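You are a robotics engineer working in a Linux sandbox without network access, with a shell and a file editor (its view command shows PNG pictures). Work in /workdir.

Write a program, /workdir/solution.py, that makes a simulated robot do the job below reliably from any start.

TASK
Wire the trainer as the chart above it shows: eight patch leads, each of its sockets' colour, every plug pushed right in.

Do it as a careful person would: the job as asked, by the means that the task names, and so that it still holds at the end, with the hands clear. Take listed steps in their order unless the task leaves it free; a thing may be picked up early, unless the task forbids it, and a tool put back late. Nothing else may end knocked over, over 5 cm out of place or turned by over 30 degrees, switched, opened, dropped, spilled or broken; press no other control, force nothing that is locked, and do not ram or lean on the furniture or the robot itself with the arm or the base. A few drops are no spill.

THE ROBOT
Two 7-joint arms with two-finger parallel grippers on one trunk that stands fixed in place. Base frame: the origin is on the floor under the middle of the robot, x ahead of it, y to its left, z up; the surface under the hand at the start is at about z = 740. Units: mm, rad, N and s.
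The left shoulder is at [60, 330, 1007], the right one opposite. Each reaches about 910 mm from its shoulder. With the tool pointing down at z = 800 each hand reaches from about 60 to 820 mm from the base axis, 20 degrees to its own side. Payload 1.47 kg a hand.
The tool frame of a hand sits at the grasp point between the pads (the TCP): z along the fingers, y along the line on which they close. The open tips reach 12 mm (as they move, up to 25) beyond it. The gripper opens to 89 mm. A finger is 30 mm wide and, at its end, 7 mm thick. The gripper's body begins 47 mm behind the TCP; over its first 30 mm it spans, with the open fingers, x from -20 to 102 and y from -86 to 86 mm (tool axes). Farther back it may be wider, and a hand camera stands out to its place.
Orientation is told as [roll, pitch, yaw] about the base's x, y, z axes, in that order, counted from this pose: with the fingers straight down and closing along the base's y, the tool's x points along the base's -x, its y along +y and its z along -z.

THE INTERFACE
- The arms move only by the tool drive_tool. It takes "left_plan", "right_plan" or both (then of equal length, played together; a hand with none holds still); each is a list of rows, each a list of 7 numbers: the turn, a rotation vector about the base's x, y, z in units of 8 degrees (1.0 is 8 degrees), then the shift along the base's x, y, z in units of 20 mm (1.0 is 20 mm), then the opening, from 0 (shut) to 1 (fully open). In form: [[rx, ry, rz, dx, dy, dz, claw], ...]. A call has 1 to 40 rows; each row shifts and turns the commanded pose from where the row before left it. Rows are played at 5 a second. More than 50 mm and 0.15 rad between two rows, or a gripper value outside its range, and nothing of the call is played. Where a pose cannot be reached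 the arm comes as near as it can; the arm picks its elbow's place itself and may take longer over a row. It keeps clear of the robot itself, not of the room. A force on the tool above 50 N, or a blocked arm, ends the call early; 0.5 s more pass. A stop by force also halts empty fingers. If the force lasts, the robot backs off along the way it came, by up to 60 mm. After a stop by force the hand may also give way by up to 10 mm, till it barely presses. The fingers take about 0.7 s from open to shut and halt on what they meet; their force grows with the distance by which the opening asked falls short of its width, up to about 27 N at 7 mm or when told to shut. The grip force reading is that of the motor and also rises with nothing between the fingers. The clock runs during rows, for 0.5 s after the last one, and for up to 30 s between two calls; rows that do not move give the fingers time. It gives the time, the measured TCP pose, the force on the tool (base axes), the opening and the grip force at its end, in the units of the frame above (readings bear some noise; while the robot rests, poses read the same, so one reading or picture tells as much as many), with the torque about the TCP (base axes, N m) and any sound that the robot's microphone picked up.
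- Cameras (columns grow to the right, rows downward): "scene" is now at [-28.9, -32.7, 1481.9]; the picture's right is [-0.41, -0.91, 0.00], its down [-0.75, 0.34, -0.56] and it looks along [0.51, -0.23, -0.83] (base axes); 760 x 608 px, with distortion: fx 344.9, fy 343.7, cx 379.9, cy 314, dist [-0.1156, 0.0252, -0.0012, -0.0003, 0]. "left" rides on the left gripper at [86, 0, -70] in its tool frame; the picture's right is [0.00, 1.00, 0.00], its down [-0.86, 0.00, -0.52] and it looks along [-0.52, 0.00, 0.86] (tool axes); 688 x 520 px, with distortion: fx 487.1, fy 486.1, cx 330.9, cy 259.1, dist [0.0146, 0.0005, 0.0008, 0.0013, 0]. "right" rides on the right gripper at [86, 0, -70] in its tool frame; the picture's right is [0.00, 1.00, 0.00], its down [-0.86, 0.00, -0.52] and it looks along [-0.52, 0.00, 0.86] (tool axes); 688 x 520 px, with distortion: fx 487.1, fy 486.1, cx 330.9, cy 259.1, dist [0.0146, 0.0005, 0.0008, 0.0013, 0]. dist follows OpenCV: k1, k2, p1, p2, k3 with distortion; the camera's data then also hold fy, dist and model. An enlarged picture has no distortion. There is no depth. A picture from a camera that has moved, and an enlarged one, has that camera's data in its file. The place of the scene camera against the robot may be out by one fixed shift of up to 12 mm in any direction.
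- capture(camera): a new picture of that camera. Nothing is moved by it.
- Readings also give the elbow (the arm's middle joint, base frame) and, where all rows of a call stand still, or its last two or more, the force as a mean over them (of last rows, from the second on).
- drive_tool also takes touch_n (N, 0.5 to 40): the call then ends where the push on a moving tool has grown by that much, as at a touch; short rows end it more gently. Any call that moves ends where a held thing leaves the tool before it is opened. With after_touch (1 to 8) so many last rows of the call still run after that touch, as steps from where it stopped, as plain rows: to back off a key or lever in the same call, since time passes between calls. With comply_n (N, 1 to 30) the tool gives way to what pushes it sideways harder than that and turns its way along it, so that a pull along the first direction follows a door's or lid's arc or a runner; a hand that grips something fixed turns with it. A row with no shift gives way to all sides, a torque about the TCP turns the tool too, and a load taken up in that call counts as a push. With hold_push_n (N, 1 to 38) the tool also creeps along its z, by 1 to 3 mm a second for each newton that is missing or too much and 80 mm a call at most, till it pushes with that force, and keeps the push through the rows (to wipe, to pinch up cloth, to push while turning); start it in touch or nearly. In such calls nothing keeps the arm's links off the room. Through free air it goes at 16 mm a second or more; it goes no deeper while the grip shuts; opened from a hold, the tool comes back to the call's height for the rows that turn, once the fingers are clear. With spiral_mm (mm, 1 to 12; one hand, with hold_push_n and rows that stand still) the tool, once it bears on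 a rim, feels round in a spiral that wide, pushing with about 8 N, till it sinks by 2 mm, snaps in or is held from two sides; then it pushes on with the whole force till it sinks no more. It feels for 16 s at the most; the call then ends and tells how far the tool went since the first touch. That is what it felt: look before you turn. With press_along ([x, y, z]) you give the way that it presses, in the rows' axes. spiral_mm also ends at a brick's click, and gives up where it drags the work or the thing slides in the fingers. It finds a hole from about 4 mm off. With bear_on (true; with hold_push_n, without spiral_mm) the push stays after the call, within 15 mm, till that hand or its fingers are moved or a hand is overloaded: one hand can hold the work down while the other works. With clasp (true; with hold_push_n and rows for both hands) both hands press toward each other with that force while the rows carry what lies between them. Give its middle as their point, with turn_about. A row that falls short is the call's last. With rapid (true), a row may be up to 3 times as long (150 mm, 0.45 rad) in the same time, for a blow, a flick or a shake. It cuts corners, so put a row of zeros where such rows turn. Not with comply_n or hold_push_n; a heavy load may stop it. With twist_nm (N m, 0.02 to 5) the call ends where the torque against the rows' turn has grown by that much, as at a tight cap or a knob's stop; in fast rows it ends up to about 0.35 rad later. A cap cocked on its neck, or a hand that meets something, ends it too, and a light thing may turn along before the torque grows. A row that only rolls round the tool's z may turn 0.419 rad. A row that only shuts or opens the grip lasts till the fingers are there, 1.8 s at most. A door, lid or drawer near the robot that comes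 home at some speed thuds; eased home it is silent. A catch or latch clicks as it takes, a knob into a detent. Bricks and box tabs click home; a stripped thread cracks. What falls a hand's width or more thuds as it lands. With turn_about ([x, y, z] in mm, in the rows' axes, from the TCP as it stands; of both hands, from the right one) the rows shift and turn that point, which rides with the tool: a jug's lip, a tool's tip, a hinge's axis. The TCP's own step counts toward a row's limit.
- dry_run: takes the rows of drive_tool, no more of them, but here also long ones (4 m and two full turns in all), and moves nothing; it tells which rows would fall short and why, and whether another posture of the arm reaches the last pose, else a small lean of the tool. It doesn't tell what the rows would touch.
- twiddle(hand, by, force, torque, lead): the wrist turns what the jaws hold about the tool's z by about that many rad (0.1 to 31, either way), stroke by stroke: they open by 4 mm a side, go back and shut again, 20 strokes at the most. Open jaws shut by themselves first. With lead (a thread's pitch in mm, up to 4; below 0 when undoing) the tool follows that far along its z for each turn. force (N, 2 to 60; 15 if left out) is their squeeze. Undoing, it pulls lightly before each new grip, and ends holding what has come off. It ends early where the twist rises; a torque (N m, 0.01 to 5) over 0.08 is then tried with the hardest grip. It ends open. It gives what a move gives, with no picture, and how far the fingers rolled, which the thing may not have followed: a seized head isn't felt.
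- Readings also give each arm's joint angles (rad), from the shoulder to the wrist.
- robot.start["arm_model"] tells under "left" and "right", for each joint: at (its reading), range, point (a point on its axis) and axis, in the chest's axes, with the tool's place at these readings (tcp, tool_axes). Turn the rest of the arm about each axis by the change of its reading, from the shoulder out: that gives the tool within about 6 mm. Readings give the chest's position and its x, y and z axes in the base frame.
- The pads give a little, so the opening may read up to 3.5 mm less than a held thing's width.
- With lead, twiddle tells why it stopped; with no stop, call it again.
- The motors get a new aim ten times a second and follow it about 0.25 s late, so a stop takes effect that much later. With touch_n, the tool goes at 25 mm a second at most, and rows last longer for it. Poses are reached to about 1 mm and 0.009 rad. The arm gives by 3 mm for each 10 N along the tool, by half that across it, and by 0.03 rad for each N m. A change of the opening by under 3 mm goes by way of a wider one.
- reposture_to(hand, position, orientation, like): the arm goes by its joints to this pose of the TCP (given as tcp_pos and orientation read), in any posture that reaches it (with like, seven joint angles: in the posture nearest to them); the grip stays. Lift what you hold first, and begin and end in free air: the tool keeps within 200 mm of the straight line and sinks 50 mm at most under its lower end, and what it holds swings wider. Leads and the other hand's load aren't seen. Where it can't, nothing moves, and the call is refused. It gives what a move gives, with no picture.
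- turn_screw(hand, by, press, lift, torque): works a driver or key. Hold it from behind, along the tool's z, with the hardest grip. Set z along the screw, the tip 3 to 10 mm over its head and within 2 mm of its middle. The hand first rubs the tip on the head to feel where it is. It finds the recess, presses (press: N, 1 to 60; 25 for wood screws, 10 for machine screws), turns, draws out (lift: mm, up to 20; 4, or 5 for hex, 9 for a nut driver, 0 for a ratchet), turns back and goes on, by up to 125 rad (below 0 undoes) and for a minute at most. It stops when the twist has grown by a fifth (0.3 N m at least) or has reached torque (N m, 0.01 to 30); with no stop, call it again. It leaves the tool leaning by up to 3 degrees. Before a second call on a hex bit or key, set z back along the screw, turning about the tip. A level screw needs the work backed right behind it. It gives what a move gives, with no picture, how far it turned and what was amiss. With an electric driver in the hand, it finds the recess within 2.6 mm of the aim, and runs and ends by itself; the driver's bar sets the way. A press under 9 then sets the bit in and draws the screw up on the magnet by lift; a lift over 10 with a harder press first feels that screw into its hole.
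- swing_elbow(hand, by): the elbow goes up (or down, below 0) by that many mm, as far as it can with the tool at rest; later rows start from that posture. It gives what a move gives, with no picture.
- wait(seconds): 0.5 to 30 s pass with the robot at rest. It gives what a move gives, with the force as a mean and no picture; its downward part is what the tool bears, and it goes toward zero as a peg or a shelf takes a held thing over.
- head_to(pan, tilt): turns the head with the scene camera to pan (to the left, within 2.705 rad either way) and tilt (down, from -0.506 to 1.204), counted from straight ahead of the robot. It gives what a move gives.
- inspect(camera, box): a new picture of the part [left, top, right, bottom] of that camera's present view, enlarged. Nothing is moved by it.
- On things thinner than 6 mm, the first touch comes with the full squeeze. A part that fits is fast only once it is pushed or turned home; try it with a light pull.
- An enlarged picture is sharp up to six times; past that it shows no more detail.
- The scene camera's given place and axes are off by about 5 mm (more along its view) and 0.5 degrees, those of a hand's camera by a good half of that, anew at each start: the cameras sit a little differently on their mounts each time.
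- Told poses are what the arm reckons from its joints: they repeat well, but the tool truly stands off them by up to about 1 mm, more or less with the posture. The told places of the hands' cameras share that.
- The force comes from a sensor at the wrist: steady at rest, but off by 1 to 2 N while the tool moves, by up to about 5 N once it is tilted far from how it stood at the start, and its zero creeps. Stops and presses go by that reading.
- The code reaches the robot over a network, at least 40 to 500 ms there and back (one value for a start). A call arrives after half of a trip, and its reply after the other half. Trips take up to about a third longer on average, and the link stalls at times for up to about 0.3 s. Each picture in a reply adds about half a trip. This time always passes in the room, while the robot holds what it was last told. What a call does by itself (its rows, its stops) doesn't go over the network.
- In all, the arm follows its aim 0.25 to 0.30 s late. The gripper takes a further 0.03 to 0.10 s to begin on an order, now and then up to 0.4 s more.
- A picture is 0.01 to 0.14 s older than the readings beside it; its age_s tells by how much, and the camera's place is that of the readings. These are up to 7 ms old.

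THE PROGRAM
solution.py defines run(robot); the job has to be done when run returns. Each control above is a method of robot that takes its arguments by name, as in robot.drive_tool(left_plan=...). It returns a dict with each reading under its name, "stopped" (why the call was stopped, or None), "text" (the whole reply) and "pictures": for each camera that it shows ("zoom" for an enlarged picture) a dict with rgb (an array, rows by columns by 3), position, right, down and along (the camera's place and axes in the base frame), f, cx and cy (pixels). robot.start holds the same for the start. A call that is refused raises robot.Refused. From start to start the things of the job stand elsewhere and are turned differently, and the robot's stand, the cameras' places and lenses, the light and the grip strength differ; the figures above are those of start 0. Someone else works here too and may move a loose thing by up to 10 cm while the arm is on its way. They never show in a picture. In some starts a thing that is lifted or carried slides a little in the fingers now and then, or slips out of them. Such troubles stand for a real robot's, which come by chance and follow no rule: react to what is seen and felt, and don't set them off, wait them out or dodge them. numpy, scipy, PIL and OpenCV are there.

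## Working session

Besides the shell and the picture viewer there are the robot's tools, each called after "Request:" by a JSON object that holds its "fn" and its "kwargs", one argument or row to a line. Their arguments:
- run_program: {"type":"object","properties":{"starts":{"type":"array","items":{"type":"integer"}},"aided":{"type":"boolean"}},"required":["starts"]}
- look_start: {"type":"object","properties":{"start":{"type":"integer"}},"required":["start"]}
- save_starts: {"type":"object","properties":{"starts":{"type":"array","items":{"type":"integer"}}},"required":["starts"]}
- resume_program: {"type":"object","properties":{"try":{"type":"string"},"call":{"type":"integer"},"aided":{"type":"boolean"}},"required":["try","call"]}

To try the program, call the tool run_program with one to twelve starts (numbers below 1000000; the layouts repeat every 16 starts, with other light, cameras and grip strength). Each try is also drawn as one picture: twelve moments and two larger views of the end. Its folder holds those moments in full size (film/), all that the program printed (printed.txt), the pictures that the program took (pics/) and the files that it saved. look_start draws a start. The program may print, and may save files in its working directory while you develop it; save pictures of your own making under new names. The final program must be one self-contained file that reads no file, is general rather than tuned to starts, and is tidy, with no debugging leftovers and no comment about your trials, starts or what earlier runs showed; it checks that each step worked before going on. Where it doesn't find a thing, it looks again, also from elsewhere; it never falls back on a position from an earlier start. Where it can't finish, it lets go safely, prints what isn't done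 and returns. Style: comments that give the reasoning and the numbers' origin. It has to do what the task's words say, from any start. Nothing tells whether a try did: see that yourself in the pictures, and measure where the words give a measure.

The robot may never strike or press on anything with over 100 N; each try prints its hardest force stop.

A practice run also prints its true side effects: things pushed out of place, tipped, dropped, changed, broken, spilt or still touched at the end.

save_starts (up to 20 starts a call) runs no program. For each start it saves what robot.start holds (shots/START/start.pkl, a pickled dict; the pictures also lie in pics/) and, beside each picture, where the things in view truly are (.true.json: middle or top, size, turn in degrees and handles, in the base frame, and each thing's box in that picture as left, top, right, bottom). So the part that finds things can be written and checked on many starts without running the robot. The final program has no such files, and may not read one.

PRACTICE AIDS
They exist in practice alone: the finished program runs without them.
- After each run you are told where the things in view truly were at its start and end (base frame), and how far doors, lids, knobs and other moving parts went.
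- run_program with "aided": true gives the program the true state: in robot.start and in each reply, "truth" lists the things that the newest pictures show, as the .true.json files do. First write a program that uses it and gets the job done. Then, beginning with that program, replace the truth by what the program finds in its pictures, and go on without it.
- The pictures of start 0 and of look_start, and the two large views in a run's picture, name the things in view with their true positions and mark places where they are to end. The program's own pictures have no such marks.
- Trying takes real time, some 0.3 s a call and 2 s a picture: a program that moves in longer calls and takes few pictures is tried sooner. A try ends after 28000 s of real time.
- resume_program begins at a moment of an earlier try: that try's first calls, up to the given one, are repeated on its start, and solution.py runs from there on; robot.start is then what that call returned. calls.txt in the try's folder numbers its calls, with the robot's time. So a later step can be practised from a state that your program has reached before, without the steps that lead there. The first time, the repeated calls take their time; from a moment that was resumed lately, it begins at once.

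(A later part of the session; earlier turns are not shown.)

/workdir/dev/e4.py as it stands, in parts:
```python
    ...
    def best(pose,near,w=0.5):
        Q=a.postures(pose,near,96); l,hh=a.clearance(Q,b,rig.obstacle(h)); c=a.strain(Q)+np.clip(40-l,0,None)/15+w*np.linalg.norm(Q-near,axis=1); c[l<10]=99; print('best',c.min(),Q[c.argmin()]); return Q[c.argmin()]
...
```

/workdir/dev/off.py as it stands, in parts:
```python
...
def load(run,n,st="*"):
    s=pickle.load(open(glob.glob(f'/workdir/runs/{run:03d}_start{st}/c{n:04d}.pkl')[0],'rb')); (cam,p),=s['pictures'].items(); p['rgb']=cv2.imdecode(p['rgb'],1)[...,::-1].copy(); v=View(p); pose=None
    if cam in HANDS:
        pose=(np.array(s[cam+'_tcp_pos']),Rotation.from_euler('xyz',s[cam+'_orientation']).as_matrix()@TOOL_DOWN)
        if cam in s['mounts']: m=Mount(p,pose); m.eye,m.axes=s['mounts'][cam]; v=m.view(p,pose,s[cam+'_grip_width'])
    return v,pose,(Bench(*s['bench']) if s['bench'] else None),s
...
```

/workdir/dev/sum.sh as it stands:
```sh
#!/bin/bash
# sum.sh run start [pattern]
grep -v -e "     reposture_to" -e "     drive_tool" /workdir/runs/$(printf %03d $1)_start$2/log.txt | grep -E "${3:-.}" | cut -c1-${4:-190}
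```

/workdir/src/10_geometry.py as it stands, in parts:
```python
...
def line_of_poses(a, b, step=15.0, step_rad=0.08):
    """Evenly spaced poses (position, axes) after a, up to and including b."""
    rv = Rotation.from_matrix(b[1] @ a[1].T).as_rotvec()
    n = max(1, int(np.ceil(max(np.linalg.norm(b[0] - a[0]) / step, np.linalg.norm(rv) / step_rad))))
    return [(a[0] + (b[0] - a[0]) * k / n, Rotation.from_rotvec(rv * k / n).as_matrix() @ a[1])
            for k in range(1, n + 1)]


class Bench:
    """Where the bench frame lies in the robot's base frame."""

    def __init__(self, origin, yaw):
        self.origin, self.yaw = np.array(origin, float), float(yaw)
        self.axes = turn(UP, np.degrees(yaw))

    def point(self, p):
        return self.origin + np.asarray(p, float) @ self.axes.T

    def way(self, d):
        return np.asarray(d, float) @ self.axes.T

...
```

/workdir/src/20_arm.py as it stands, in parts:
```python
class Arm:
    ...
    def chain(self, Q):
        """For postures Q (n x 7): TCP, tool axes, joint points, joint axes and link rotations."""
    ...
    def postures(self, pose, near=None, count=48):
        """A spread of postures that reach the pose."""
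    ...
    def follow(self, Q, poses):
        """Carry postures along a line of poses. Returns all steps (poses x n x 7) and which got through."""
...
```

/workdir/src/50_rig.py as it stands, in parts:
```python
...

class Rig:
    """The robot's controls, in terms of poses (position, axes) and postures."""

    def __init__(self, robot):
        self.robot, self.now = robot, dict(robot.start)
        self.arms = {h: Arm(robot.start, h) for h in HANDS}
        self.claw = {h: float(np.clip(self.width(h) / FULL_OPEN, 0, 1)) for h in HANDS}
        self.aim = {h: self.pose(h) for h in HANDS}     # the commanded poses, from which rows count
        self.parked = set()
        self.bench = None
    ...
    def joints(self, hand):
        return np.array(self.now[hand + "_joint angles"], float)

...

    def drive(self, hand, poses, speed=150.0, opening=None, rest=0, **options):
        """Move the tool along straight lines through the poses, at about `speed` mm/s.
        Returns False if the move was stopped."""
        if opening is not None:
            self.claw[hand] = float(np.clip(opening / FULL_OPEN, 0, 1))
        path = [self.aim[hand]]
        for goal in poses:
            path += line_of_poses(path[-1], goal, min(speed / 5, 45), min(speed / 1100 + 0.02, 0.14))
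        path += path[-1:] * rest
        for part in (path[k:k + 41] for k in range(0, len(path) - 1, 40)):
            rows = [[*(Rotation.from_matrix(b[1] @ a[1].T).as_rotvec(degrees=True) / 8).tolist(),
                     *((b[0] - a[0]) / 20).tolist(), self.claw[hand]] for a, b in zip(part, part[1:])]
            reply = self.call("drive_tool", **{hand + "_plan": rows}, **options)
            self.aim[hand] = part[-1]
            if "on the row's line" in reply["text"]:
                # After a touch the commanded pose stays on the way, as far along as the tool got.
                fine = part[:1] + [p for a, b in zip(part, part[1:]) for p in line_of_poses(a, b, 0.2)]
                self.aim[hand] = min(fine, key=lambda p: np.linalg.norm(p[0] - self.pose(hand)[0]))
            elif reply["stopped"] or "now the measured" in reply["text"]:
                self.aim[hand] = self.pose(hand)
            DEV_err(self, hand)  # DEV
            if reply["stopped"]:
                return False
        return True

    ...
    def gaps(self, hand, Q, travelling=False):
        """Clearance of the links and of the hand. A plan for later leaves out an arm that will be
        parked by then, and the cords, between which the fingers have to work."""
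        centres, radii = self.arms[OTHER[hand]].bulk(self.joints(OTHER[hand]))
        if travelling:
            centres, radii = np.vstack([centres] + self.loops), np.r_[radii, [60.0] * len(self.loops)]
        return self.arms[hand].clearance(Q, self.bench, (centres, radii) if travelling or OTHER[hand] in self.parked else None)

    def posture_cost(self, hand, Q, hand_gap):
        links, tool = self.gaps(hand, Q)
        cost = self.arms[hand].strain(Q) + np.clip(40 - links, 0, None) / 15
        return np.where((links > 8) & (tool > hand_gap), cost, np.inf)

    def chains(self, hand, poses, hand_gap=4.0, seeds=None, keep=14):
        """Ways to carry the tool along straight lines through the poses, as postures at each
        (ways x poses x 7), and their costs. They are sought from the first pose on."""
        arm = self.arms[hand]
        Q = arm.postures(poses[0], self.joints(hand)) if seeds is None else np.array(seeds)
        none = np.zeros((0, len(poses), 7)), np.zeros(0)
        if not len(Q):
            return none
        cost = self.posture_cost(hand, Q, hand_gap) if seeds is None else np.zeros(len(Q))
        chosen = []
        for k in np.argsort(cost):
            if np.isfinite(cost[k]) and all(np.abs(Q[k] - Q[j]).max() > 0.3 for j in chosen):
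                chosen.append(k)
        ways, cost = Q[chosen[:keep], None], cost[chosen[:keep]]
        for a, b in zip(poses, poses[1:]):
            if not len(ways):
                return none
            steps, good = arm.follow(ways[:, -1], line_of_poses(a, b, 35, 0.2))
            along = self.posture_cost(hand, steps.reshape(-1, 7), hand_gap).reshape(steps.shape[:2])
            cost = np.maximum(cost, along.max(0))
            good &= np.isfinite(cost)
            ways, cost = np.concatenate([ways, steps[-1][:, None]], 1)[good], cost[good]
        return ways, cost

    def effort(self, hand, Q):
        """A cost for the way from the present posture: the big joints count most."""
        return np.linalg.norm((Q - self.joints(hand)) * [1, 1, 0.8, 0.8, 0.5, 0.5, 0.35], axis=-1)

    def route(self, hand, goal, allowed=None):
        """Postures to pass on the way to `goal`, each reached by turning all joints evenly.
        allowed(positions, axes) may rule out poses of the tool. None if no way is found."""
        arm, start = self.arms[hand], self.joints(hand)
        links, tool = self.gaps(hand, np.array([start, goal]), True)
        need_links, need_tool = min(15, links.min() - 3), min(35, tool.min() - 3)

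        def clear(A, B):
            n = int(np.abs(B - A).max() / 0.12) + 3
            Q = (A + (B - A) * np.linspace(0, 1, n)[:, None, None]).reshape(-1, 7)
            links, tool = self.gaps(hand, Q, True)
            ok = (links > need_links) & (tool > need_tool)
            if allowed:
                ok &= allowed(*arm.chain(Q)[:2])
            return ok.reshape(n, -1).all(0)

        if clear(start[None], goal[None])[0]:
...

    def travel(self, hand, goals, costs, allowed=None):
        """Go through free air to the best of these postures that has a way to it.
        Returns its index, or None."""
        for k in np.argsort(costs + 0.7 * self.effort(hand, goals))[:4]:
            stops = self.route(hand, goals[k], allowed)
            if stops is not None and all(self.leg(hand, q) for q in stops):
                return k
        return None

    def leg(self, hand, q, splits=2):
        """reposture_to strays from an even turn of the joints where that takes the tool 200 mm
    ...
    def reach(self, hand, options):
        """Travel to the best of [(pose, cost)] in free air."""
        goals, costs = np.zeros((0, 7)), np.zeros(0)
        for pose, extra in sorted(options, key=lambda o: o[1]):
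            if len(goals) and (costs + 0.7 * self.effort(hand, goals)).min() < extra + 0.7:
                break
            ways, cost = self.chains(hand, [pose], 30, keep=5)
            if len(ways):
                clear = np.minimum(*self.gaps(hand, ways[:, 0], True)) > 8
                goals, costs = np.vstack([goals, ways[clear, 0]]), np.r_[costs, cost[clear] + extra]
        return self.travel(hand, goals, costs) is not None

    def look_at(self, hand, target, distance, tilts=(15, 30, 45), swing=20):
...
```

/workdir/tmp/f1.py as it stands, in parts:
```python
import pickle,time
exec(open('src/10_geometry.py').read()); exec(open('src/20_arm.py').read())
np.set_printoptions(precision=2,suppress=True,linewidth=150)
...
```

View /workdir/tmp/a.png

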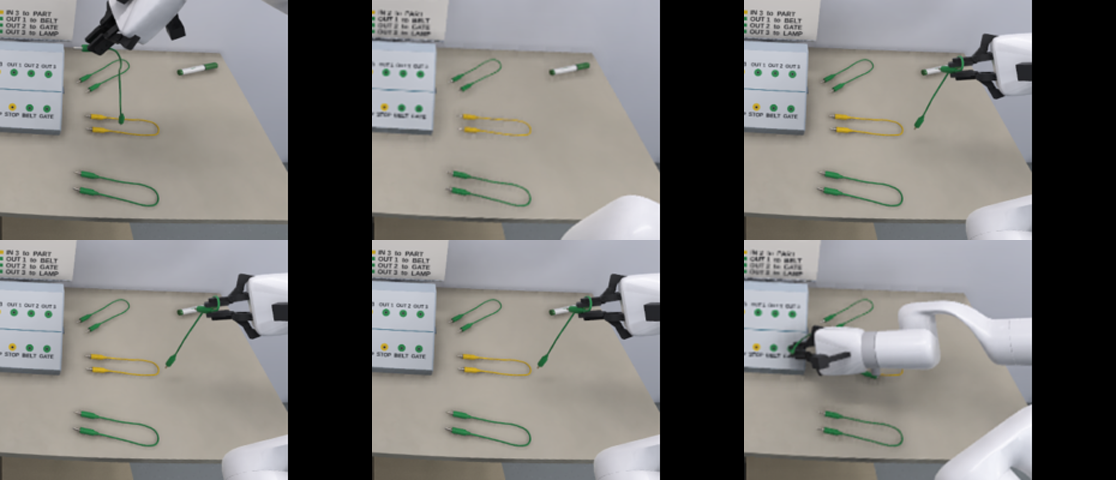

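```bash
cd /workdir && cp -r src src_v1 && python - <<'E'
import pickle
b=pickle.load(open('tmp/benches.pkl','rb')); p=pickle.load(open('tmp/plugs.pkl','rb'))
print(type(b),list(b.items())[:2] if isinstance(b,dict) else b[:2]); print(type(p), p[0] if not isinstance(p,dict) else list(p.items())[0])
E
python - <<'E'
import json,glob
f=glob.glob('/workdir/shots/0/pics/*scene*.true.json')[0]
t=json.load(open(f)); print(len(t)); print(t if isinstance(t,dict) and len(str(t))<600 else str(t)[:1500])
E
```

```text
<class 'dict'> [(0, (array([ 506.39330915, -239.98339717,  736.9034451 ]), 0.0013338660144333817)), (1, (array([505.32655695,   8.69532943, 738.99321186]), 0.0008768042260810911))]
<class 'dict'> (0, [[('red', array([ 382.51009645, -106.16627947,  746.5       ]), array([ 0.09988406, -0.99499908,  0.        ])), ('red', array([ 345.09351206, -109.99195984,  746.5       ]), array([ 0.10180468, -0.99480441,  0.        ])), ('yellow', array([463.93852357,   9.54320037, 746.5       ]), array([-0.28304323, -0.95910715,  0.        ])), ('yellow', array([499.88918785,  -1.34682915, 746.5       ]), array([-0.28602558, -0.95822198,  0.        ])), ('yellow', array([340.19684036, -19.39819161, 746.5       ]), array([ 0.05201824, -0.99864613,  0.        ])), ('yellow', array([377.85749053, -17.50162039, 746.5       ]), array([ 0.0540811 , -0.99853655,  0.        ])), ('blue', array([651.29983717, -57.67639767, 746.5       ]), array([-0.56672472, -0.82390721,  0.        ])), ('blue', array([620.52402841, -35.87784142, 746.5       ]), array([-0.57214292, -0.82015393,  0.        ]))], [('yellow', array([ 393.16620047, -385.6621963 ,  746.5       ]), array([-0.08151064,  0.99667247,  0.        ])), ('yellow', array([ 355.53407499, -388.44037261,  746.5       ]), array([-0.07592763,  0.99711333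,  0.        ])), ('green', array([ 272.4252372 , -368.21920485,  746.5       ]), array([5.54148305e-04, 9.99999846e-01, 0.00000000e+00])), ('green', array([ 560.34311493, -526.19499806,  746.5       ]), array([0.28635852, 0.95812254, 0.        ])), ('green', array([ 310.31524129, -368.32594356,  746.5       ]), array([-0.00108528,  0.99999941,  0.        ])), ('green', array([ 524.03707246, -515.20424118,  746.5       ]), array([0.28422466, 0.95875771, 0.        ])), ('green', array([ 317.78339432, -471.09590168,  746.5       ]), array([0.20008266, 0.97977902, 0.        ])), ('green', array([ 354.11996532, -481.48026819,  746.5       ]), array([0.18807426, 0.98215481, 0.        ]))]])
2
{'time_s': 0.0, 'things': [{'name': 'red patch lead', 'centre': [367.0, 0.0, 744.0], 'corners': [[383.0, 57.0, 746.0], [356.0, 59.0, 745.0], [342.0, -73.0, 746.0], [380.0, -69.0, 746.0]], 'top_z': 747.0, 'box': [271, 352, 331, 382]}, {'name': 'red plug', 'centre': [345.0, -101.0, 746.0], 'size': [13.0, 13.0, 52.0], 'yaw': 6.0, 'tilt': 90, 'foot_top_z': [738.0, 754.0], 'box': [330, 354, 352, 366]}, {'name': 'red plug', 'centre': [383.0, -97.0, 746.0], 'size': [13.0, 13.0, 52.0], 'yaw': 6.0, 'tilt': 90, 'foot_top_z': [738.0, 754.0], 'box': [324, 342, 346, 354]}, {'name': 'blue patch lead', 'centre': [701.0, 42.0, 743.0], 'corners': [[745.0, 84.0, 742.0], [721.0, 98.0, 742.0], [645.0, -6.0, 746.0], [676.0, -27.0, 746.0]], 'top_z': 746.0, 'box': [230, 267, 276, 283]}, {'name': 'blue plug', 'centre': [629.0, -29.0, 746.0], 'size': [13.0, 13.0, 52.0], 'yaw': -35.0, 'tilt': 90, 'foot_top_z': [738.0, 754.0], 'box': [271, 281, 291, 287]}, {'name': 'blue plug', 'centre': [660.0, -50.0, 746.0], 'size': [13.0, 13.0, 52.0], 'yaw': -35.0, 'tilt': 90, 'foot_top_z': [738.0, 754.0], 'box': [276, 271, 290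, 276]}, {'name': 'yellow patch lead', 'centre': [354.0, 91.0, 743.0], 'corners': [[377.0, 20.0, 746.0], [367.0, 149.0, 742.0], [336.0, 147.0, 742.0], [339.0, 18.0, 746.0]], 'top_z': 746.0, 'box': [235, 366, 295, 405]}, {'name': 'yellow plug', 'centre': [341.0, -10.0, 746.0], 'size': [13.0, 13.0, 52.0], 'yaw': 3.0, 'tilt': 90, 'foot_top_z': [738.0, 754.0], 'box': [294, 370, 317, 382]}, {'name'
```

```bash
cd /workdir && for s in 2 4 5 9; do dev/sum.sh 12 $s "SETBACK" 120 | sed 's/^\[[^]]*\] //' | sort | uniq -c; done; grep -h "push" runs/012_start*/log.txt | grep -v drive_tool | sed 's/^\[[^]]*\] //' | awk '{print}' | head -80
```

```text
      2 SETBACK a lead had to be moved first
      5 SETBACK the blue plug isn't where it was
      7 SETBACK the fingers came down on something
      2 SETBACK the fingers didn't close on the red plug alone
      4 SETBACK the free plug had to be turned first
      4 SETBACK the red plug isn't where it was
     11 SETBACK the fingers came down on something
      1 SETBACK the free plug had to be turned first
      1 SETBACK the left hand was stopped: stopped in row 4 (left hand): the force on the tool passed its limit 
      1 SETBACK the yellow plug sits badly in the fingers
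      2 SETBACK a lead had to be moved first
      1 SETBACK another lead lies against the green plug
     12 SETBACK the fingers came down on something
      1 SETBACK the free plug had to be turned first
      6 SETBACK the lead's free plug isn't in sight
      1 SETBACK a lead had to be moved first
      3 SETBACK the free plug had to be turned first
      1 SETBACK the left hand was stopped: stopped in row 9 (left hand): the held thing left the tool; the comm
push True [16.15 -2.99 -0.05] F [-2.83 -0.12 -0.7 ]
push True [17.13 -0.65  0.19] F [-3.68  0.55 -0.71]
push False [ 9.82 -4.41 -0.4 ] F [-22.34   5.16   0.39]
push False [ 9.37 -4.47 -0.27] F [-21.07   4.51   0.21]
push True [14.95 -2.34 -0.21] F [-19.16   6.27   0.4 ]
push True [14.08  0.75  0.19] F [-2.83  0.66 -0.55]
push False [10.77 -3.78 -0.11] F [-3.04  3.71 -0.87]
push True [15.78 -3.28 -0.43] F [-18.38   6.63   0.7 ]
push True [15.12  0.02 -0.65] F [-3.96  1.11 -0.37]
push True [15.47 -0.77 -0.18] F [-2.26 -0.72  1.17]
push True [14.52  0.41  0.13] F [-2.62  0.65 -1.73]
push True [18.18 -0.62 -0.23] F [-0.78 -0.53  0.12]
push True [16.91 -0.43 -0.43] F [-1.84 -0.33  1.05]
push True [13.48  0.51  1.1 ] F [-0.57 -0.07  0.99]
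push True [17.01  0.38 -0.27] F [-2.19 -0.75  0.8 ]
push True [18.35 -1.91 -0.34] F [-1.92 -1.85 -0.18]
push True [19.61  0.43 -0.31] F [ 0.85  1.56 -1.24]
push True [18.26 -2.1  -0.67] F [-0.71 -1.25 -0.21]
push True [18.25 -0.52  0.96] F [-0.92 -0.1   0.29]
push True [16.87 -3.13 -0.28] F [-0.84  1.14 -0.48]
push True [16.85 -0.06  0.74] F [-0.99 -0.68  0.27]
push True [17.81 -2.3  -0.01] F [-1.42 -0.68  0.12]
push True [18.63 -0.98  0.56] F [-1.2  -1.   -0.66]
push True [18.17 -1.62  0.17] F [-2.76 -0.12 -0.52]
push True [19.04 -2.11  0.71] F [-1.55 -1.67 -2.03]
push True [18.65 -0.3  -0.64] F [-1.69  0.69 -2.59]
push True [18.05 -0.78  0.84] F [-0.14 -1.37 -1.97]
push True [17.72 -0.19 -0.87] F [-1.27  1.58 -0.43]
push True [19.21 -1.65  0.01] F [-0.42  0.34  0.23]
push True [19.27 -1.09  0.47] F [0.   0.22 0.1 ]
push True [21.89 -1.    0.67] F [ 5.51 -2.52  0.51]
push True [19.93 -0.89  0.  ] F [ 0.57 -0.52 -0.05]
push True [20.61 -1.07  0.95] F [-2.05  0.16 -0.38]
push True [21.26 -1.36 -0.15] F [-19.23   4.74   0.89]
push True [19.33 -0.54  0.59] F [ 0.49 -1.05  1.23]
push True [19.7  -2.97  0.42] F [ 0.5  -1.14  0.16]
push True [19.68 -2.31  0.3 ] F [ 0.71 -2.17 -0.96]
push True [19.05 -2.06  0.83] F [ 1.98 -2.19 -0.82]
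push True [20.65 -0.23 -0.3 ] F [ 0.5  -0.5  -0.39]
push True [19.73 -1.99  0.54] F [ 0.5  -2.15 -1.03]
push True [22.75 -0.2   0.11] F [ 5.59 -0.37 -3.57]
push True [16.7  -2.54 -0.57] F [-2.12 -0.32 -1.09]
push True [17.24 -0.76 -0.5 ] F [-3.61 -0.18 -0.07]
push False [15.64 -2.13 -0.65] F [-3.75  0.6  -1.04]
push True [17.36 -3.83 -0.98] F [-6.1   2.86 -0.81]
push True [17.32 -0.28  0.56] F [-1.55  0.06  0.17]
push True [18.05 -0.95 -0.56] F [-3.74 -0.68 -0.81]
push True [18.6  -0.69  0.69] F [-4.1   0.56 -0.09]
push True [17.77 -1.15 -0.4 ] F [-1.12 -1.13  1.07]
push True [19.81 -0.84  0.43] F [-2.32  0.39  2.41]
push True [16.55 -2.35  0.96] F [-1.98 -0.87  1.  ]
push True [18.62  0.24 -0.39] F [-1.89  0.27  2.59]
push True [17.31 -1.45  0.45] F [-0.72 -1.32  0.64]
push True [17.96 -0.38  0.49] F [-3.89  1.64  0.72]
push True [18.32 -2.45  0.26] F [-2.2  -1.07  1.04]
push True [17.48 -0.43 -0.75] F [-3.95  0.8   0.7 ]
push True [18.73 -1.89  0.88] F [-1.98 -0.59  1.19]
push True [18.96 -0.81 -0.92] F [-1.48 -0.76  0.51]
```

```bash
cd /workdir && cat > dev/ins.py <<'E'
import re,sys,glob,numpy as np
np.set_printoptions(precision=1,suppress=True,linewidth=200)
from scipy.spatial.transform import Rotation
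num=lambda s:np.array(s.split(),float)
for f in sorted(glob.glob(f'/workdir/runs/{int(sys.argv[1]):03d}_start*/log.txt')):
    L=open(f).read().splitlines(); Fs=[]; az={}; print(f)
    for l in L:
        m=re.search(r'drive_tool (\w+) .*?F \[([^\]]*)\]',l)
        if m: Fs.append(num(m[2])); hand=m[1]
        m=re.search(r'way in (\d+) (\w+) \S+ (-?\d+)',l)
        if m: az[m[2]]=(int(m[1]),int(m[3]))
        m=re.search(r'probe \((.*?)\) from \[(.*?)\] to \[(.*?)\] F \[(.*?)\]',l)
        if m:
            F=num(m[4]); N=np.array([-1,0,1])/2**.5; U=np.array([1,0,1])/2**.5; best=None
            for a in range(-90,91):
                b=Rotation.from_rotvec(N*np.radians(a)).apply(U); M=np.array([-N,b,np.cross(N,b)]); e=np.linalg.norm(M@Fs[-1]-F)+0.002*min(abs(a-k) for k in ((80,35) if hand=='left' else (-80,-35)))
                if best is None or e<best[0]: best=(e,a,M)
            M=best[2]; F0=Fs[-2]; s=f"{hand[0]} az{best[1]:4d} hop({m[1]}) from {num(m[2])} to {num(m[3])} dF {M@(Fs[-1]-F0)}"
            if num(m[3])[0]<5: print(s,'MISS')
        m=re.search(r'push (\w+) \[(.*?)\]',l)
        if m: print(s,'|',m[1][0],num(m[2]),M@(Fs[-1]-F0))
E
python dev/ins.py 12 | sed 's/hop(0, 0)//' | cut -c1-150
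```

```text
/workdir/runs/012_start2/log.txt
r az -80  from [-8.6 -1.   0.5] to [ 7.6 -1.2  0.4] dF [-2.8 -1.1  0.6] | T [16.1 -3.  -0.1] [-2.8 -0.8 -0.8]
l az  33  from [-8.3 -0.8  0.6] to [ 9.5 -0.6  0.5] dF [-2.8 -0.4  0.7] | T [17.1 -0.7  0.2] [-4.1  0.7 -0.7]
r az -80  from [-8.8  0.6 -0.2] to [ 6.3 -0.4  0.1] dF [-5.4  1.3  0.5] | F [ 9.8 -4.4 -0.4] [-22.1   4.8   0.5]
r az -80  from [-6.9  0.1 -0.9] to [ 7.5  0.  -0.3] dF [-1.1 -0.1  0.3] | F [ 9.4 -4.5 -0.3] [-20.6   4.2   0.6]
r az -80  from [-9.   0.4 -0.7] to [ 8.1 -0.6 -0.3] dF [-3.8 -1.   0.9] | T [14.9 -2.3 -0.2] [-18.9   6.    0.7]
l az  33  from [-8.8  0.3  0.9] to [ 7.8 -0.  -0.1] dF [0.5 0.2 0.1] | T [14.1  0.8  0.2] [-3.2  0.5 -1.4]
r az -80  from [-8.8 -0.2  1.3] to [ 7.1 -0.7 -0.1] dF [-3.3  0.9 -2. ] | F [10.8 -3.8 -0.1] [-2.8  3.8 -0.7]
r az -80  from [-8.6 -5.4 -1.2] to [-0.2 -5.6 -0.4] dF [-1.2 -0.2  0.2] MISS
r az -80 hop(1.6, 1.6) from [-5.2 -3.5  1. ] to [-0.2 -3.9  0.9] dF [-1.4  0.1  0.1] MISS
r az -80 hop(-1.6, -1.6) from [-5.2 -6.2 -1.6] to [-0.2 -7.2 -2.4] dF [-1.1 -0.6 -0. ] MISS
r az -80 hop(1.6, -1.6) from [-5.  -3.7 -1.7] to [-0.2 -3.9 -2.3] dF [-0.9  0.1  0.3] MISS
r az -80 hop(-1.6, 1.6) from [-4.6 -6.7  1.5] to [-0.1 -7.   1.5] dF [-1.6 -0.2 -0.1] MISS
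r az -80  from [-9.5 -4.7 -0.8] to [-0.3 -5.  -0.5] dF [-0.8 -0.   0.4] MISS
r az -80 hop(3.5, 0) from [-5.2 -1.2  0.1] to [ 7.  -1.3 -0.2] dF [-3.   1.4  0.1] | T [15.8 -3.3 -0.4] [-18.5   6.8   0.7]
l az  33  from [-9.3  0.   0.6] to [ 8.2  0.  -0.8] dF [-3.5 -1.  -2. ] | T [15.1  0.  -0.7] [-3.3  0.9 -0.6]
l az  80  from [-9.8  0.2 -0.4] to [ 8.1 -0.9 -0.4] dF [-3.1 -2.3  0.5] | T [15.5 -0.8 -0.2] [-1.8 -1.4  1. ]
l az  33  from [-8.8  0.5  1.2] to [ 8.7 -0.1 -0.5] dF [ 0.4 -0.6 -2. ] | T [14.5  0.4  0.1] [-2.2  0.7 -2.1]
l az  80  from [-9.2  0.3  0.4] to [ 8.5 -0.6 -0.3] dF [-4.8 -0.8 -0.4] | T [18.2 -0.6 -0.2] [-0.2 -0.8 -0.1]
l az  33  from [-8.3  0.4 -0.3] to [ 9.9 -0.3 -0.4] dF [-3.  -1.5  0.4] | T [16.9 -0.4 -0.4] [-1.4 -0.5  0.3]
l az  80  from [-9.3  0.2 -0.3] to [-1.1  0.1  0.2] dF [-0.8 -0.1  0.6] MISS
l az  80 hop(1.8, 0) from [-5.8  2.2 -0.8] to [-2.3  2.  -0.8] dF [-1.5 -0.1  0.1] MISS
l az  80 hop(-1.8, 0) from [-6.1 -1.5 -0.4] to [-2.  -1.7 -0.8] dF [-1.6  0.4  0.4] MISS
l az  80 hop(0, 1.8) from [-6.5 -0.4  0.4] to [ 7.1 -0.2  1.1] dF [-1.1 -0.7  0.2] | T [13.5  0.5  1.1] [-0.1 -0.4  0.4]
l az  80  from [-8.6 -0.  -0.8] to [ 9.6 -0.8 -0.4] dF [-4.  -0.8 -0.3] | T [17.   0.4 -0.3] [-2.4 -0.7 -0.4]
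/workdir/runs/012_start4/log.txt
r az -80  from [-9.1 -0.6 -0. ] to [ 8.1 -1.2 -0.2] dF [-3.2 -1.4 -0.3] | T [18.4 -1.9 -0.3] [-1.8 -1.9 -0.2]
l az  33  from [-9.6 -1.9 -0.5] to [ 8.6 -0.8 -0.3] dF [-3.  -0.4 -0.6] | T [19.6  0.4 -0.3] [ 0.7  1.3 -1.1]
r az -81  from [-9.1  0.1 -0.5] to [ 7.3 -0.5 -0.5] dF [-5.1  0.  -1. ] | T [18.3 -2.1 -0.7] [-0.6 -1.2  0. ]
r az -34  from [-8.6 -0.  -1.2] to [ 8.2 -0.6 -0.3] dF [-2.7 -1.2 -1.2] | T [18.2 -0.5  1. ] [-1.1 -0.2  0.5]
r az -81  from [-9.5  0.3  0.4] to [ 8.1 -0.5 -0.2] dF [-3.  -0.5 -0.1] | T [16.9 -3.1 -0.3] [-0.8  0.5  0.1]
r az -33  from [-9.3 -0.5 -0. ] to [ 8.5 -0.6  0.5] dF [-2.3 -0.8  1.3] | T [16.9 -0.1  0.7] [-1.  -0.4  0.9]
r az -80  from [-9.6 -0.1  0.4] to [ 8.4 -1.1 -0.8] dF [-2.8 -0.7 -1.2] | T [17.8 -2.3 -0. ] [-1.3 -1.6  0.4]
r az -34  from [-9.2  0.1 -0.1] to [ 8.  -1.1  0.1] dF [-2.8 -1.5 -0. ] | T [18.6 -1.   0.6] [-0.5 -1.3 -0. ]
l az  80  from [-8.7  0.2  0.3] to [ 8.8 -0.5 -0. ] dF [-3.1 -0.5 -0.5] | T [18.2 -1.6  0.2] [-2.9 -0.1  0.6]
l az  80  from [-9.5  0.8 -0.2] to [ 7.3 -0.8  0.1] dF [-3.5 -1.5  0.6] | T [19.  -2.1  0.7] [-1.7 -1.7 -0.6]
l az  34  from [-8.2  0.1  1.1] to [ 8.9 -0.8  0. ] dF [-4.1 -0.2 -0.1] | T [18.6 -0.3 -0.6] [-1.8 -0.3 -2. ]
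l az  80  from [-9.6  0.7  0.4] to [ 7.2 -0.7  0.5] dF [-2.8 -1.5  1.2] | T [18.1 -0.8  0.8] [-0.3 -2.3 -0.7]
l az  33  from [-8.9 -0.3 -0.7] to [ 8.9 -0.3  0. ] dF [-3.  -0.5  1.3] | T [17.7 -0.2 -0.9] [-2.   0.6  0.1]
/workdir/runs/012_start5/log.txt
r az -80  from [-8.7  0.6 -0.1] to [ 7.9 -1.2 -0.4] dF [-4.5 -1.1  0.2] | T [19.2 -1.6  0. ] [-2.  -0.4  0.8]
r az -80  from [-8.8  0.5  0.8] to [ 9.1 -0.7  0.3] dF [-3.1 -1.8  0.3] | T [19.3 -1.1  0.5] [-1.6 -0.4  0.6]
r az -33  from [-8.2  0.  -0.1] to [ 8.4 -1.5  0.6] dF [-4.9 -1.4 -1.2] | T [21.9 -1.   0.7] [ 4.9 -2.4  1.3]
r az -80  from [-8.6  1.1  0.3] to [ 7.5 -1.3 -0.3] dF [-3.7 -2.5  1. ] | T [19.9 -0.9  0. ] [-0.9 -1.1  0.3]
r az -33  from [-8.4 -0.7  0.6] to [ 8.9 -0.5  0.6] dF [-3.1  0.7 -1.9] | T [20.6 -1.1  0.9] [-3.   0.6 -0.3]
r az -80  from [-9.6  1.2  0.2] to [ 8.9 -0.8  0.2] dF [-1.7 -2.8  1.1] | T [21.3 -1.4 -0.1] [-20.    4.7   1.5]
r az -33  from [-9.   0.1  0. ] to [ 8.8 -0.5  1.1] dF [-2.5 -0.4  1.3] | T [19.3 -0.5  0.6] [ 0.2 -0.2  1.3]
l az  80  from [-8.9 -0.3  0.9] to [ 7.8 -1.3  0.7] dF [-3.8 -1.5  0.3] | T [19.7 -3.   0.4] [-0.4 -0.5  0.2]
l az  80  from [-9.7 -1.   0.5] to [ 7.7 -0.7  0.4] dF [-4.   0.7  1.1] | T [19.7 -2.3  0.3] [-0.8 -1.2 -0.6]
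l az  80  from [-9.6  0.1  0. ] to [ 7.8 -0.9  0.8] dF [-2.9  0.3  1.6] | T [19.1 -2.1  0.8] [-0.1 -1.5 -0.6]
l az  33  from [-9.4  0.5 -0.4] to [ 8.7 -0.3 -0.6] dF [-2.7 -0.1  0.3] | T [20.6 -0.2 -0.3] [-1.1 -0.4  0.4]
l az  80  from [-9.   0.3  0.1] to [ 8.7 -1.6  0.7] dF [-3.1 -1.6  1.1] | T [19.7 -2.   0.5] [-1.8 -1.6 -0.3]
l az  33  from [-10.   -0.3   0.9] to [ 7.5 -0.6  0.2] dF [-3.7 -1.  -2.1] | T [22.8 -0.2  0.1] [ 3.9 -0.7 -2.8]
/workdir/runs/012_start9/log.txt
r az -79  from [-9.2 -1.  -0.5] to [ 8.  -0.9 -0.3] dF [-3.6  0.6 -1.1] | T [16.7 -2.5 -0.6] [-1.8 -0.4 -1.2]
l az  47  from [-9.  -0.6 -0.3] to [ 8.8 -1.  -0.4] dF [-2.6 -0.8 -1.8] | T [17.2 -0.8 -0.5] [-3.7 -0.2 -0.5]
r az -78  from [-9.4  0.9 -0.4] to [ 7.4 -1.3 -0.6] dF [-3.8 -1.4 -0.3] | F [15.6 -2.1 -0.7] [-3.3 -0.3 -1.1]
r az -79  from [-9.1  0.4 -0.4] to [ 8.8 -1.2 -1.2] dF [-2.9 -1.7 -0.5] | T [17.4 -3.8 -1. ] [-5.7  2.2 -0.6]
r az -33  from [-8.7 -0.1  0.3] to [ 9.4 -0.3  0.1] dF [-3.3 -0.1 -0.8] | T [17.3 -0.3  0.6] [-1.2 -0.5  0.1]
r az -80  from [-9.5 -0.5 -0.4] to [ 7.9 -0.4 -0. ] dF [-2.8 -1.2  0.6] | T [18.1 -0.9 -0.6] [-3.3 -0.7 -1.3]
r az -32  from [-8.4 -0.1  0.8] to [ 9.3 -0.9  0.5] dF [-3.4 -1.9  0.4] | T [18.6 -0.7  0.7] [-4.3  0.1 -0. ]
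r az -78  from [-9.4  0.4 -0.4] to [ 8.8 -0.9 -0.4] dF [-2.6 -1.5 -1.1] | T [17.8 -1.1 -0.4] [-0.4 -1.9  0.6]
r az -33  from [-8.5 -0.4 -0.3] to [ 8.7 -0.8  0.3] dF [-2.9 -1.6  1.1] | T [19.8 -0.8  0.4] [-2.1 -0.5  2.4]
l az  81  from [-8.4  0.6 -0.6] to [ 8.2 -1.4  0.9] dF [-3.  -2.9  1.3] | T [16.6 -2.4  1. ] [-2.1 -2.   1.3]
l az  34  from [-8.9 -0.6  0.1] to [ 9.1 -0.2 -0.3] dF [-2.5 -0.8  1.4] | T [18.6  0.2 -0.4] [-2.  -0.1  2.7]
l az  81  from [-8.5  0.5  0.1] to [ 8.4 -1.2  0.6] dF [-2.8 -1.3  2.4] | T [17.3 -1.4  0.5] [-0.8 -2.1  1. ]
r az -33  from [-8.8 -1.3 -0. ] to [ 9.2 -0.8  0.8] dF [-2.3 -0.2  3.1] | T [18.  -0.4  0.5] [-2.9  1.   1.2]
l az  81  from [-8.8  0.3 -0.4] to [ 7.8 -2.3  0.5] dF [-3.6 -1.4  0.9] | T [18.3 -2.5  0.3] [-2.1 -1.4  1.1]
l az  34  from [-7.7 -0.2 -0.5] to [ 9.5 -0.7 -0.5] dF [-2.7 -1.1  1. ] | T [17.5 -0.4 -0.8] [-3.5 -0.3  0.3]
l az  82  from [-8.5  0.5 -0.1] to [ 8.  -1.6  0.7] dF [-3.4 -1.5  1.4] | T [18.7 -1.9  0.9] [-1.6 -1.6  1.6]
l az  34  from [-9.   1.2 -0.2] to [ 8.2 -1.2 -0.7] dF [-3.3 -1.6  1.6] | T [19.  -0.8 -0.9] [-0.9 -1.5  0.4]
```

```bash
cd /workdir && python - <<'E'
import re
def sub(f,a,b):
    s=open(f).read(); assert s.count(a)==1,(f,a,s.count(a)); open(f,'w').write(s.replace(a,b))
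f='src/50_rig.py'
sub(f,'''    def drive(self, hand, poses, speed=150.0, opening=None, rest=0, **options):
        """Move the tool along straight lines through the poses, at about `speed` mm/s.
        Returns False if the move was stopped."""''','''    def drive(self, hand, poses, speed=150.0, opening=None, rest=0, gently=False, **options):
        """Move the tool along straight lines through the poses, at about `speed` mm/s; `gently`, so
        that a hanging lead doesn't swing. Returns False if the move was stopped."""''')
sub(f,'''        path += path[-1:] * rest
''','''        path = (eased(path) if gently else path) + path[-1:] * rest
''')
sub(f,'''    def chains(self, hand, poses, hand_gap=4.0, seeds=None, keep=14):
        """Ways to carry the tool along straight lines through the poses, as postures at each
        (ways x poses x 7), and their costs. They are sought from the first pose on."""
        arm = self.arms[hand]
        Q = arm.postures(poses[0], self.joints(hand)) if seeds is None else np.array(seeds)
        none = np.zeros((0, len(poses), 7)), np.zeros(0)
        if not len(Q):
            return none
        cost = self.posture_cost(hand, Q, hand_gap) if seeds is None else np.zeros(len(Q))
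        chosen = []
        for k in np.argsort(cost):
            if np.isfinite(cost[k]) and all(np.abs(Q[k] - Q[j]).max() > 0.3 for j in chosen):
                chosen.append(k)
        ways, cost = Q[chosen[:keep], None], cost[chosen[:keep]]
        for a, b in zip(poses, poses[1:]):
            if not len(ways):
                return none
            steps, good = arm.follow(ways[:, -1], line_of_poses(a, b, 35, 0.2))
            along = self.posture_cost(hand, steps.reshape(-1, 7), hand_gap).reshape(steps.shape[:2])
            cost = np.maximum(cost, along.max(0))
            good &= np.isfinite(cost)
            ways, cost = np.concatenate([ways, steps[-1][:, None]], 1)[good], cost[good]
        return ways, cost
''','''    def plan(self, hand, poses, hand_gap=2.0, keep=14):
        """The ways in which an arm can carry its tool along straight lines through the poses."""
        Q = self.arms[hand].postures(poses[0], self.joints(hand))
        costs, chosen = self.posture_cost(hand, Q, hand_gap) if len(Q) else np.zeros(0), []
        for k in np.argsort(costs):
            if np.isfinite(costs[k]) and all(np.abs(Q[k] - Q[j]).max() > 0.3 for j in chosen):
                chosen.append(k)
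        chosen = chosen[:keep]
        return self.extend(Plan(hand, Q[chosen], Q[chosen], costs[chosen], poses[0]), poses[1:], hand_gap)

    def extend(self, plan, poses, hand_gap=2.0):
        """The ways of a plan that get on through further poses."""
        for pose in poses:
            if not len(plan.costs):
                break
            steps, good = self.arms[plan.hand].follow(plan.last, line_of_poses(plan.pose, pose, 35, 0.2))
            along = self.posture_cost(plan.hand, steps.reshape(-1, 7), hand_gap).reshape(steps.shape[:2])
            costs = np.maximum(plan.costs, along.max(0))
            good &= np.isfinite(costs)
            plan = Plan(plan.hand, plan.first[good], steps[-1][good], costs[good], pose)
        return plan

    def can_drive(self, hand, poses):
        """Whether the arm gets through these poses from its present posture."""
        here = self.joints(hand)[None]
        return self.extend(Plan(hand, here, here, np.zeros(1), self.aim[hand]), poses, 0.0).cost < np.inf
''')
sub(f,'''class Rig:
''','''class Plan:
    """Ways for an arm through a line of poses: the postures in which they begin and end, and the
    cost of the worst posture on each. `pose` is the last pose, `cost` that of the best way."""

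    def __init__(self, hand, first, last, costs, pose):
        self.hand, self.first, self.last, self.costs, self.pose = hand, first, last, costs, pose
        self.cost = costs.min(initial=np.inf)


class Rig:
''')
sub(f,'''    def route(self, hand, goal, allowed=None):
        """Postures to pass on the way to `goal`, each reached by turning all joints evenly.
        allowed(positions, axes) may rule out poses of the tool. None if no way is found."""''','''    def route(self, hand, goal):
        """Postures to pass on the way to `goal`, each reached by turning all joints evenly.
        None if no way is found."""''')
sub(f,'''            ok = (links > need_links) & (tool > need_tool)
            if allowed:
                ok &= allowed(*arm.chain(Q)[:2])
            return ok.reshape(n, -1).all(0)
''','''            return ((links > need_links) & (tool > need_tool)).reshape(n, -1).all(0)
''')
sub(f,'''    def travel(self, hand, goals, costs, allowed=None):
        """Go through free air to the best of these postures that has a way to it.
        Returns its index, or None."""
        for k in np.argsort(costs + 0.7 * self.effort(hand, goals))[:4]:
            stops = self.route(hand, goals[k], allowed)
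            if stops is not None and all(self.leg(hand, q) for q in stops):
                return k
        return None
''','''    def travel(self, hand, goals, costs):
        """Go through free air to the best of these postures that has a way to it. False if none has."""
        for k in np.argsort(costs + 0.7 * self.effort(hand, goals))[:4]:
            stops = self.route(hand, goals[k])
            if stops is not None and all(self.leg(hand, q) for q in stops):
                return True
        return False
''')
sub(f,'''            ways, cost = self.chains(hand, [pose], 30, keep=5)
            if len(ways):
                clear = np.minimum(*self.gaps(hand, ways[:, 0], True)) > 8
                goals, costs = np.vstack([goals, ways[clear, 0]]), np.r_[costs, cost[clear] + extra]
        return self.travel(hand, goals, costs) is not None
''','''            plan = self.plan(hand, [pose], 30, keep=5)
            if len(plan.costs):
                clear = np.minimum(*self.gaps(hand, plan.first, True)) > 8
                goals, costs = np.vstack([goals, plan.first[clear]]), np.r_[costs, plan.costs[clear] + extra]
        return self.travel(hand, goals, costs)
''')
f='src/10_geometry.py'
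sub(f,'''class Bench:
''','''def eased(path):
    """The poses of successive rows, each step spread over one second, and that twice. A hanging lead
    is a pendulum with a period of about a second, which such a move leaves at rest.
    The path may turn about one axis only."""
    steps = np.array([[*(b[0] - a[0]), *Rotation.from_matrix(b[1] @ a[1].T).as_rotvec()] for a, b in zip(path, path[1:])])
    second = np.ones(5) / 5
    sums = np.cumsum([np.convolve(np.convolve(s, second), second) for s in steps.T], axis=1).T
    return path[:1] + [(path[0][0] + s[:3], Rotation.from_rotvec(s[3:]).as_matrix() @ path[0][1]) for s in sums]


class Bench:
''')
E
grep -n "chains\|\.travel(" src/*.py
```

```text
src/50_rig.py:217:        return self.travel(hand, goals, costs)
src/60_job.py:139:        return self.rig.chains(hand, [hover_pose(grasp), grasp, *onward(grasp)], 2.0)
src/60_job.py:148:        if rig.travel(hand, ways[:, 0], costs) is None:
src/60_job.py:239:            if len(rig.chains(hand, poses, 2.0, [rig.joints(hand)])[1]):
src/60_job.py:325:                costs = self.rig.chains(hand, way.in_and_out(held), 2.0)[1]
src/60_job.py:377:            ways, costs = self.rig.chains(way.hand, poses, 2.0)
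src/60_job.py:400:        if all(rig.travel(way.hand, postures, costs, allowed) is None for allowed in rules):
src/60_job.py:427:                rig.chains(hand, way.in_and_out(held), 0.0, [rig.joints(hand)])[1]):
src/60_job.py:485:        then = self.rig.chains(way.hand, way.in_and_out(usual_hold(colour)), 2.0)[0][:, 0]
```

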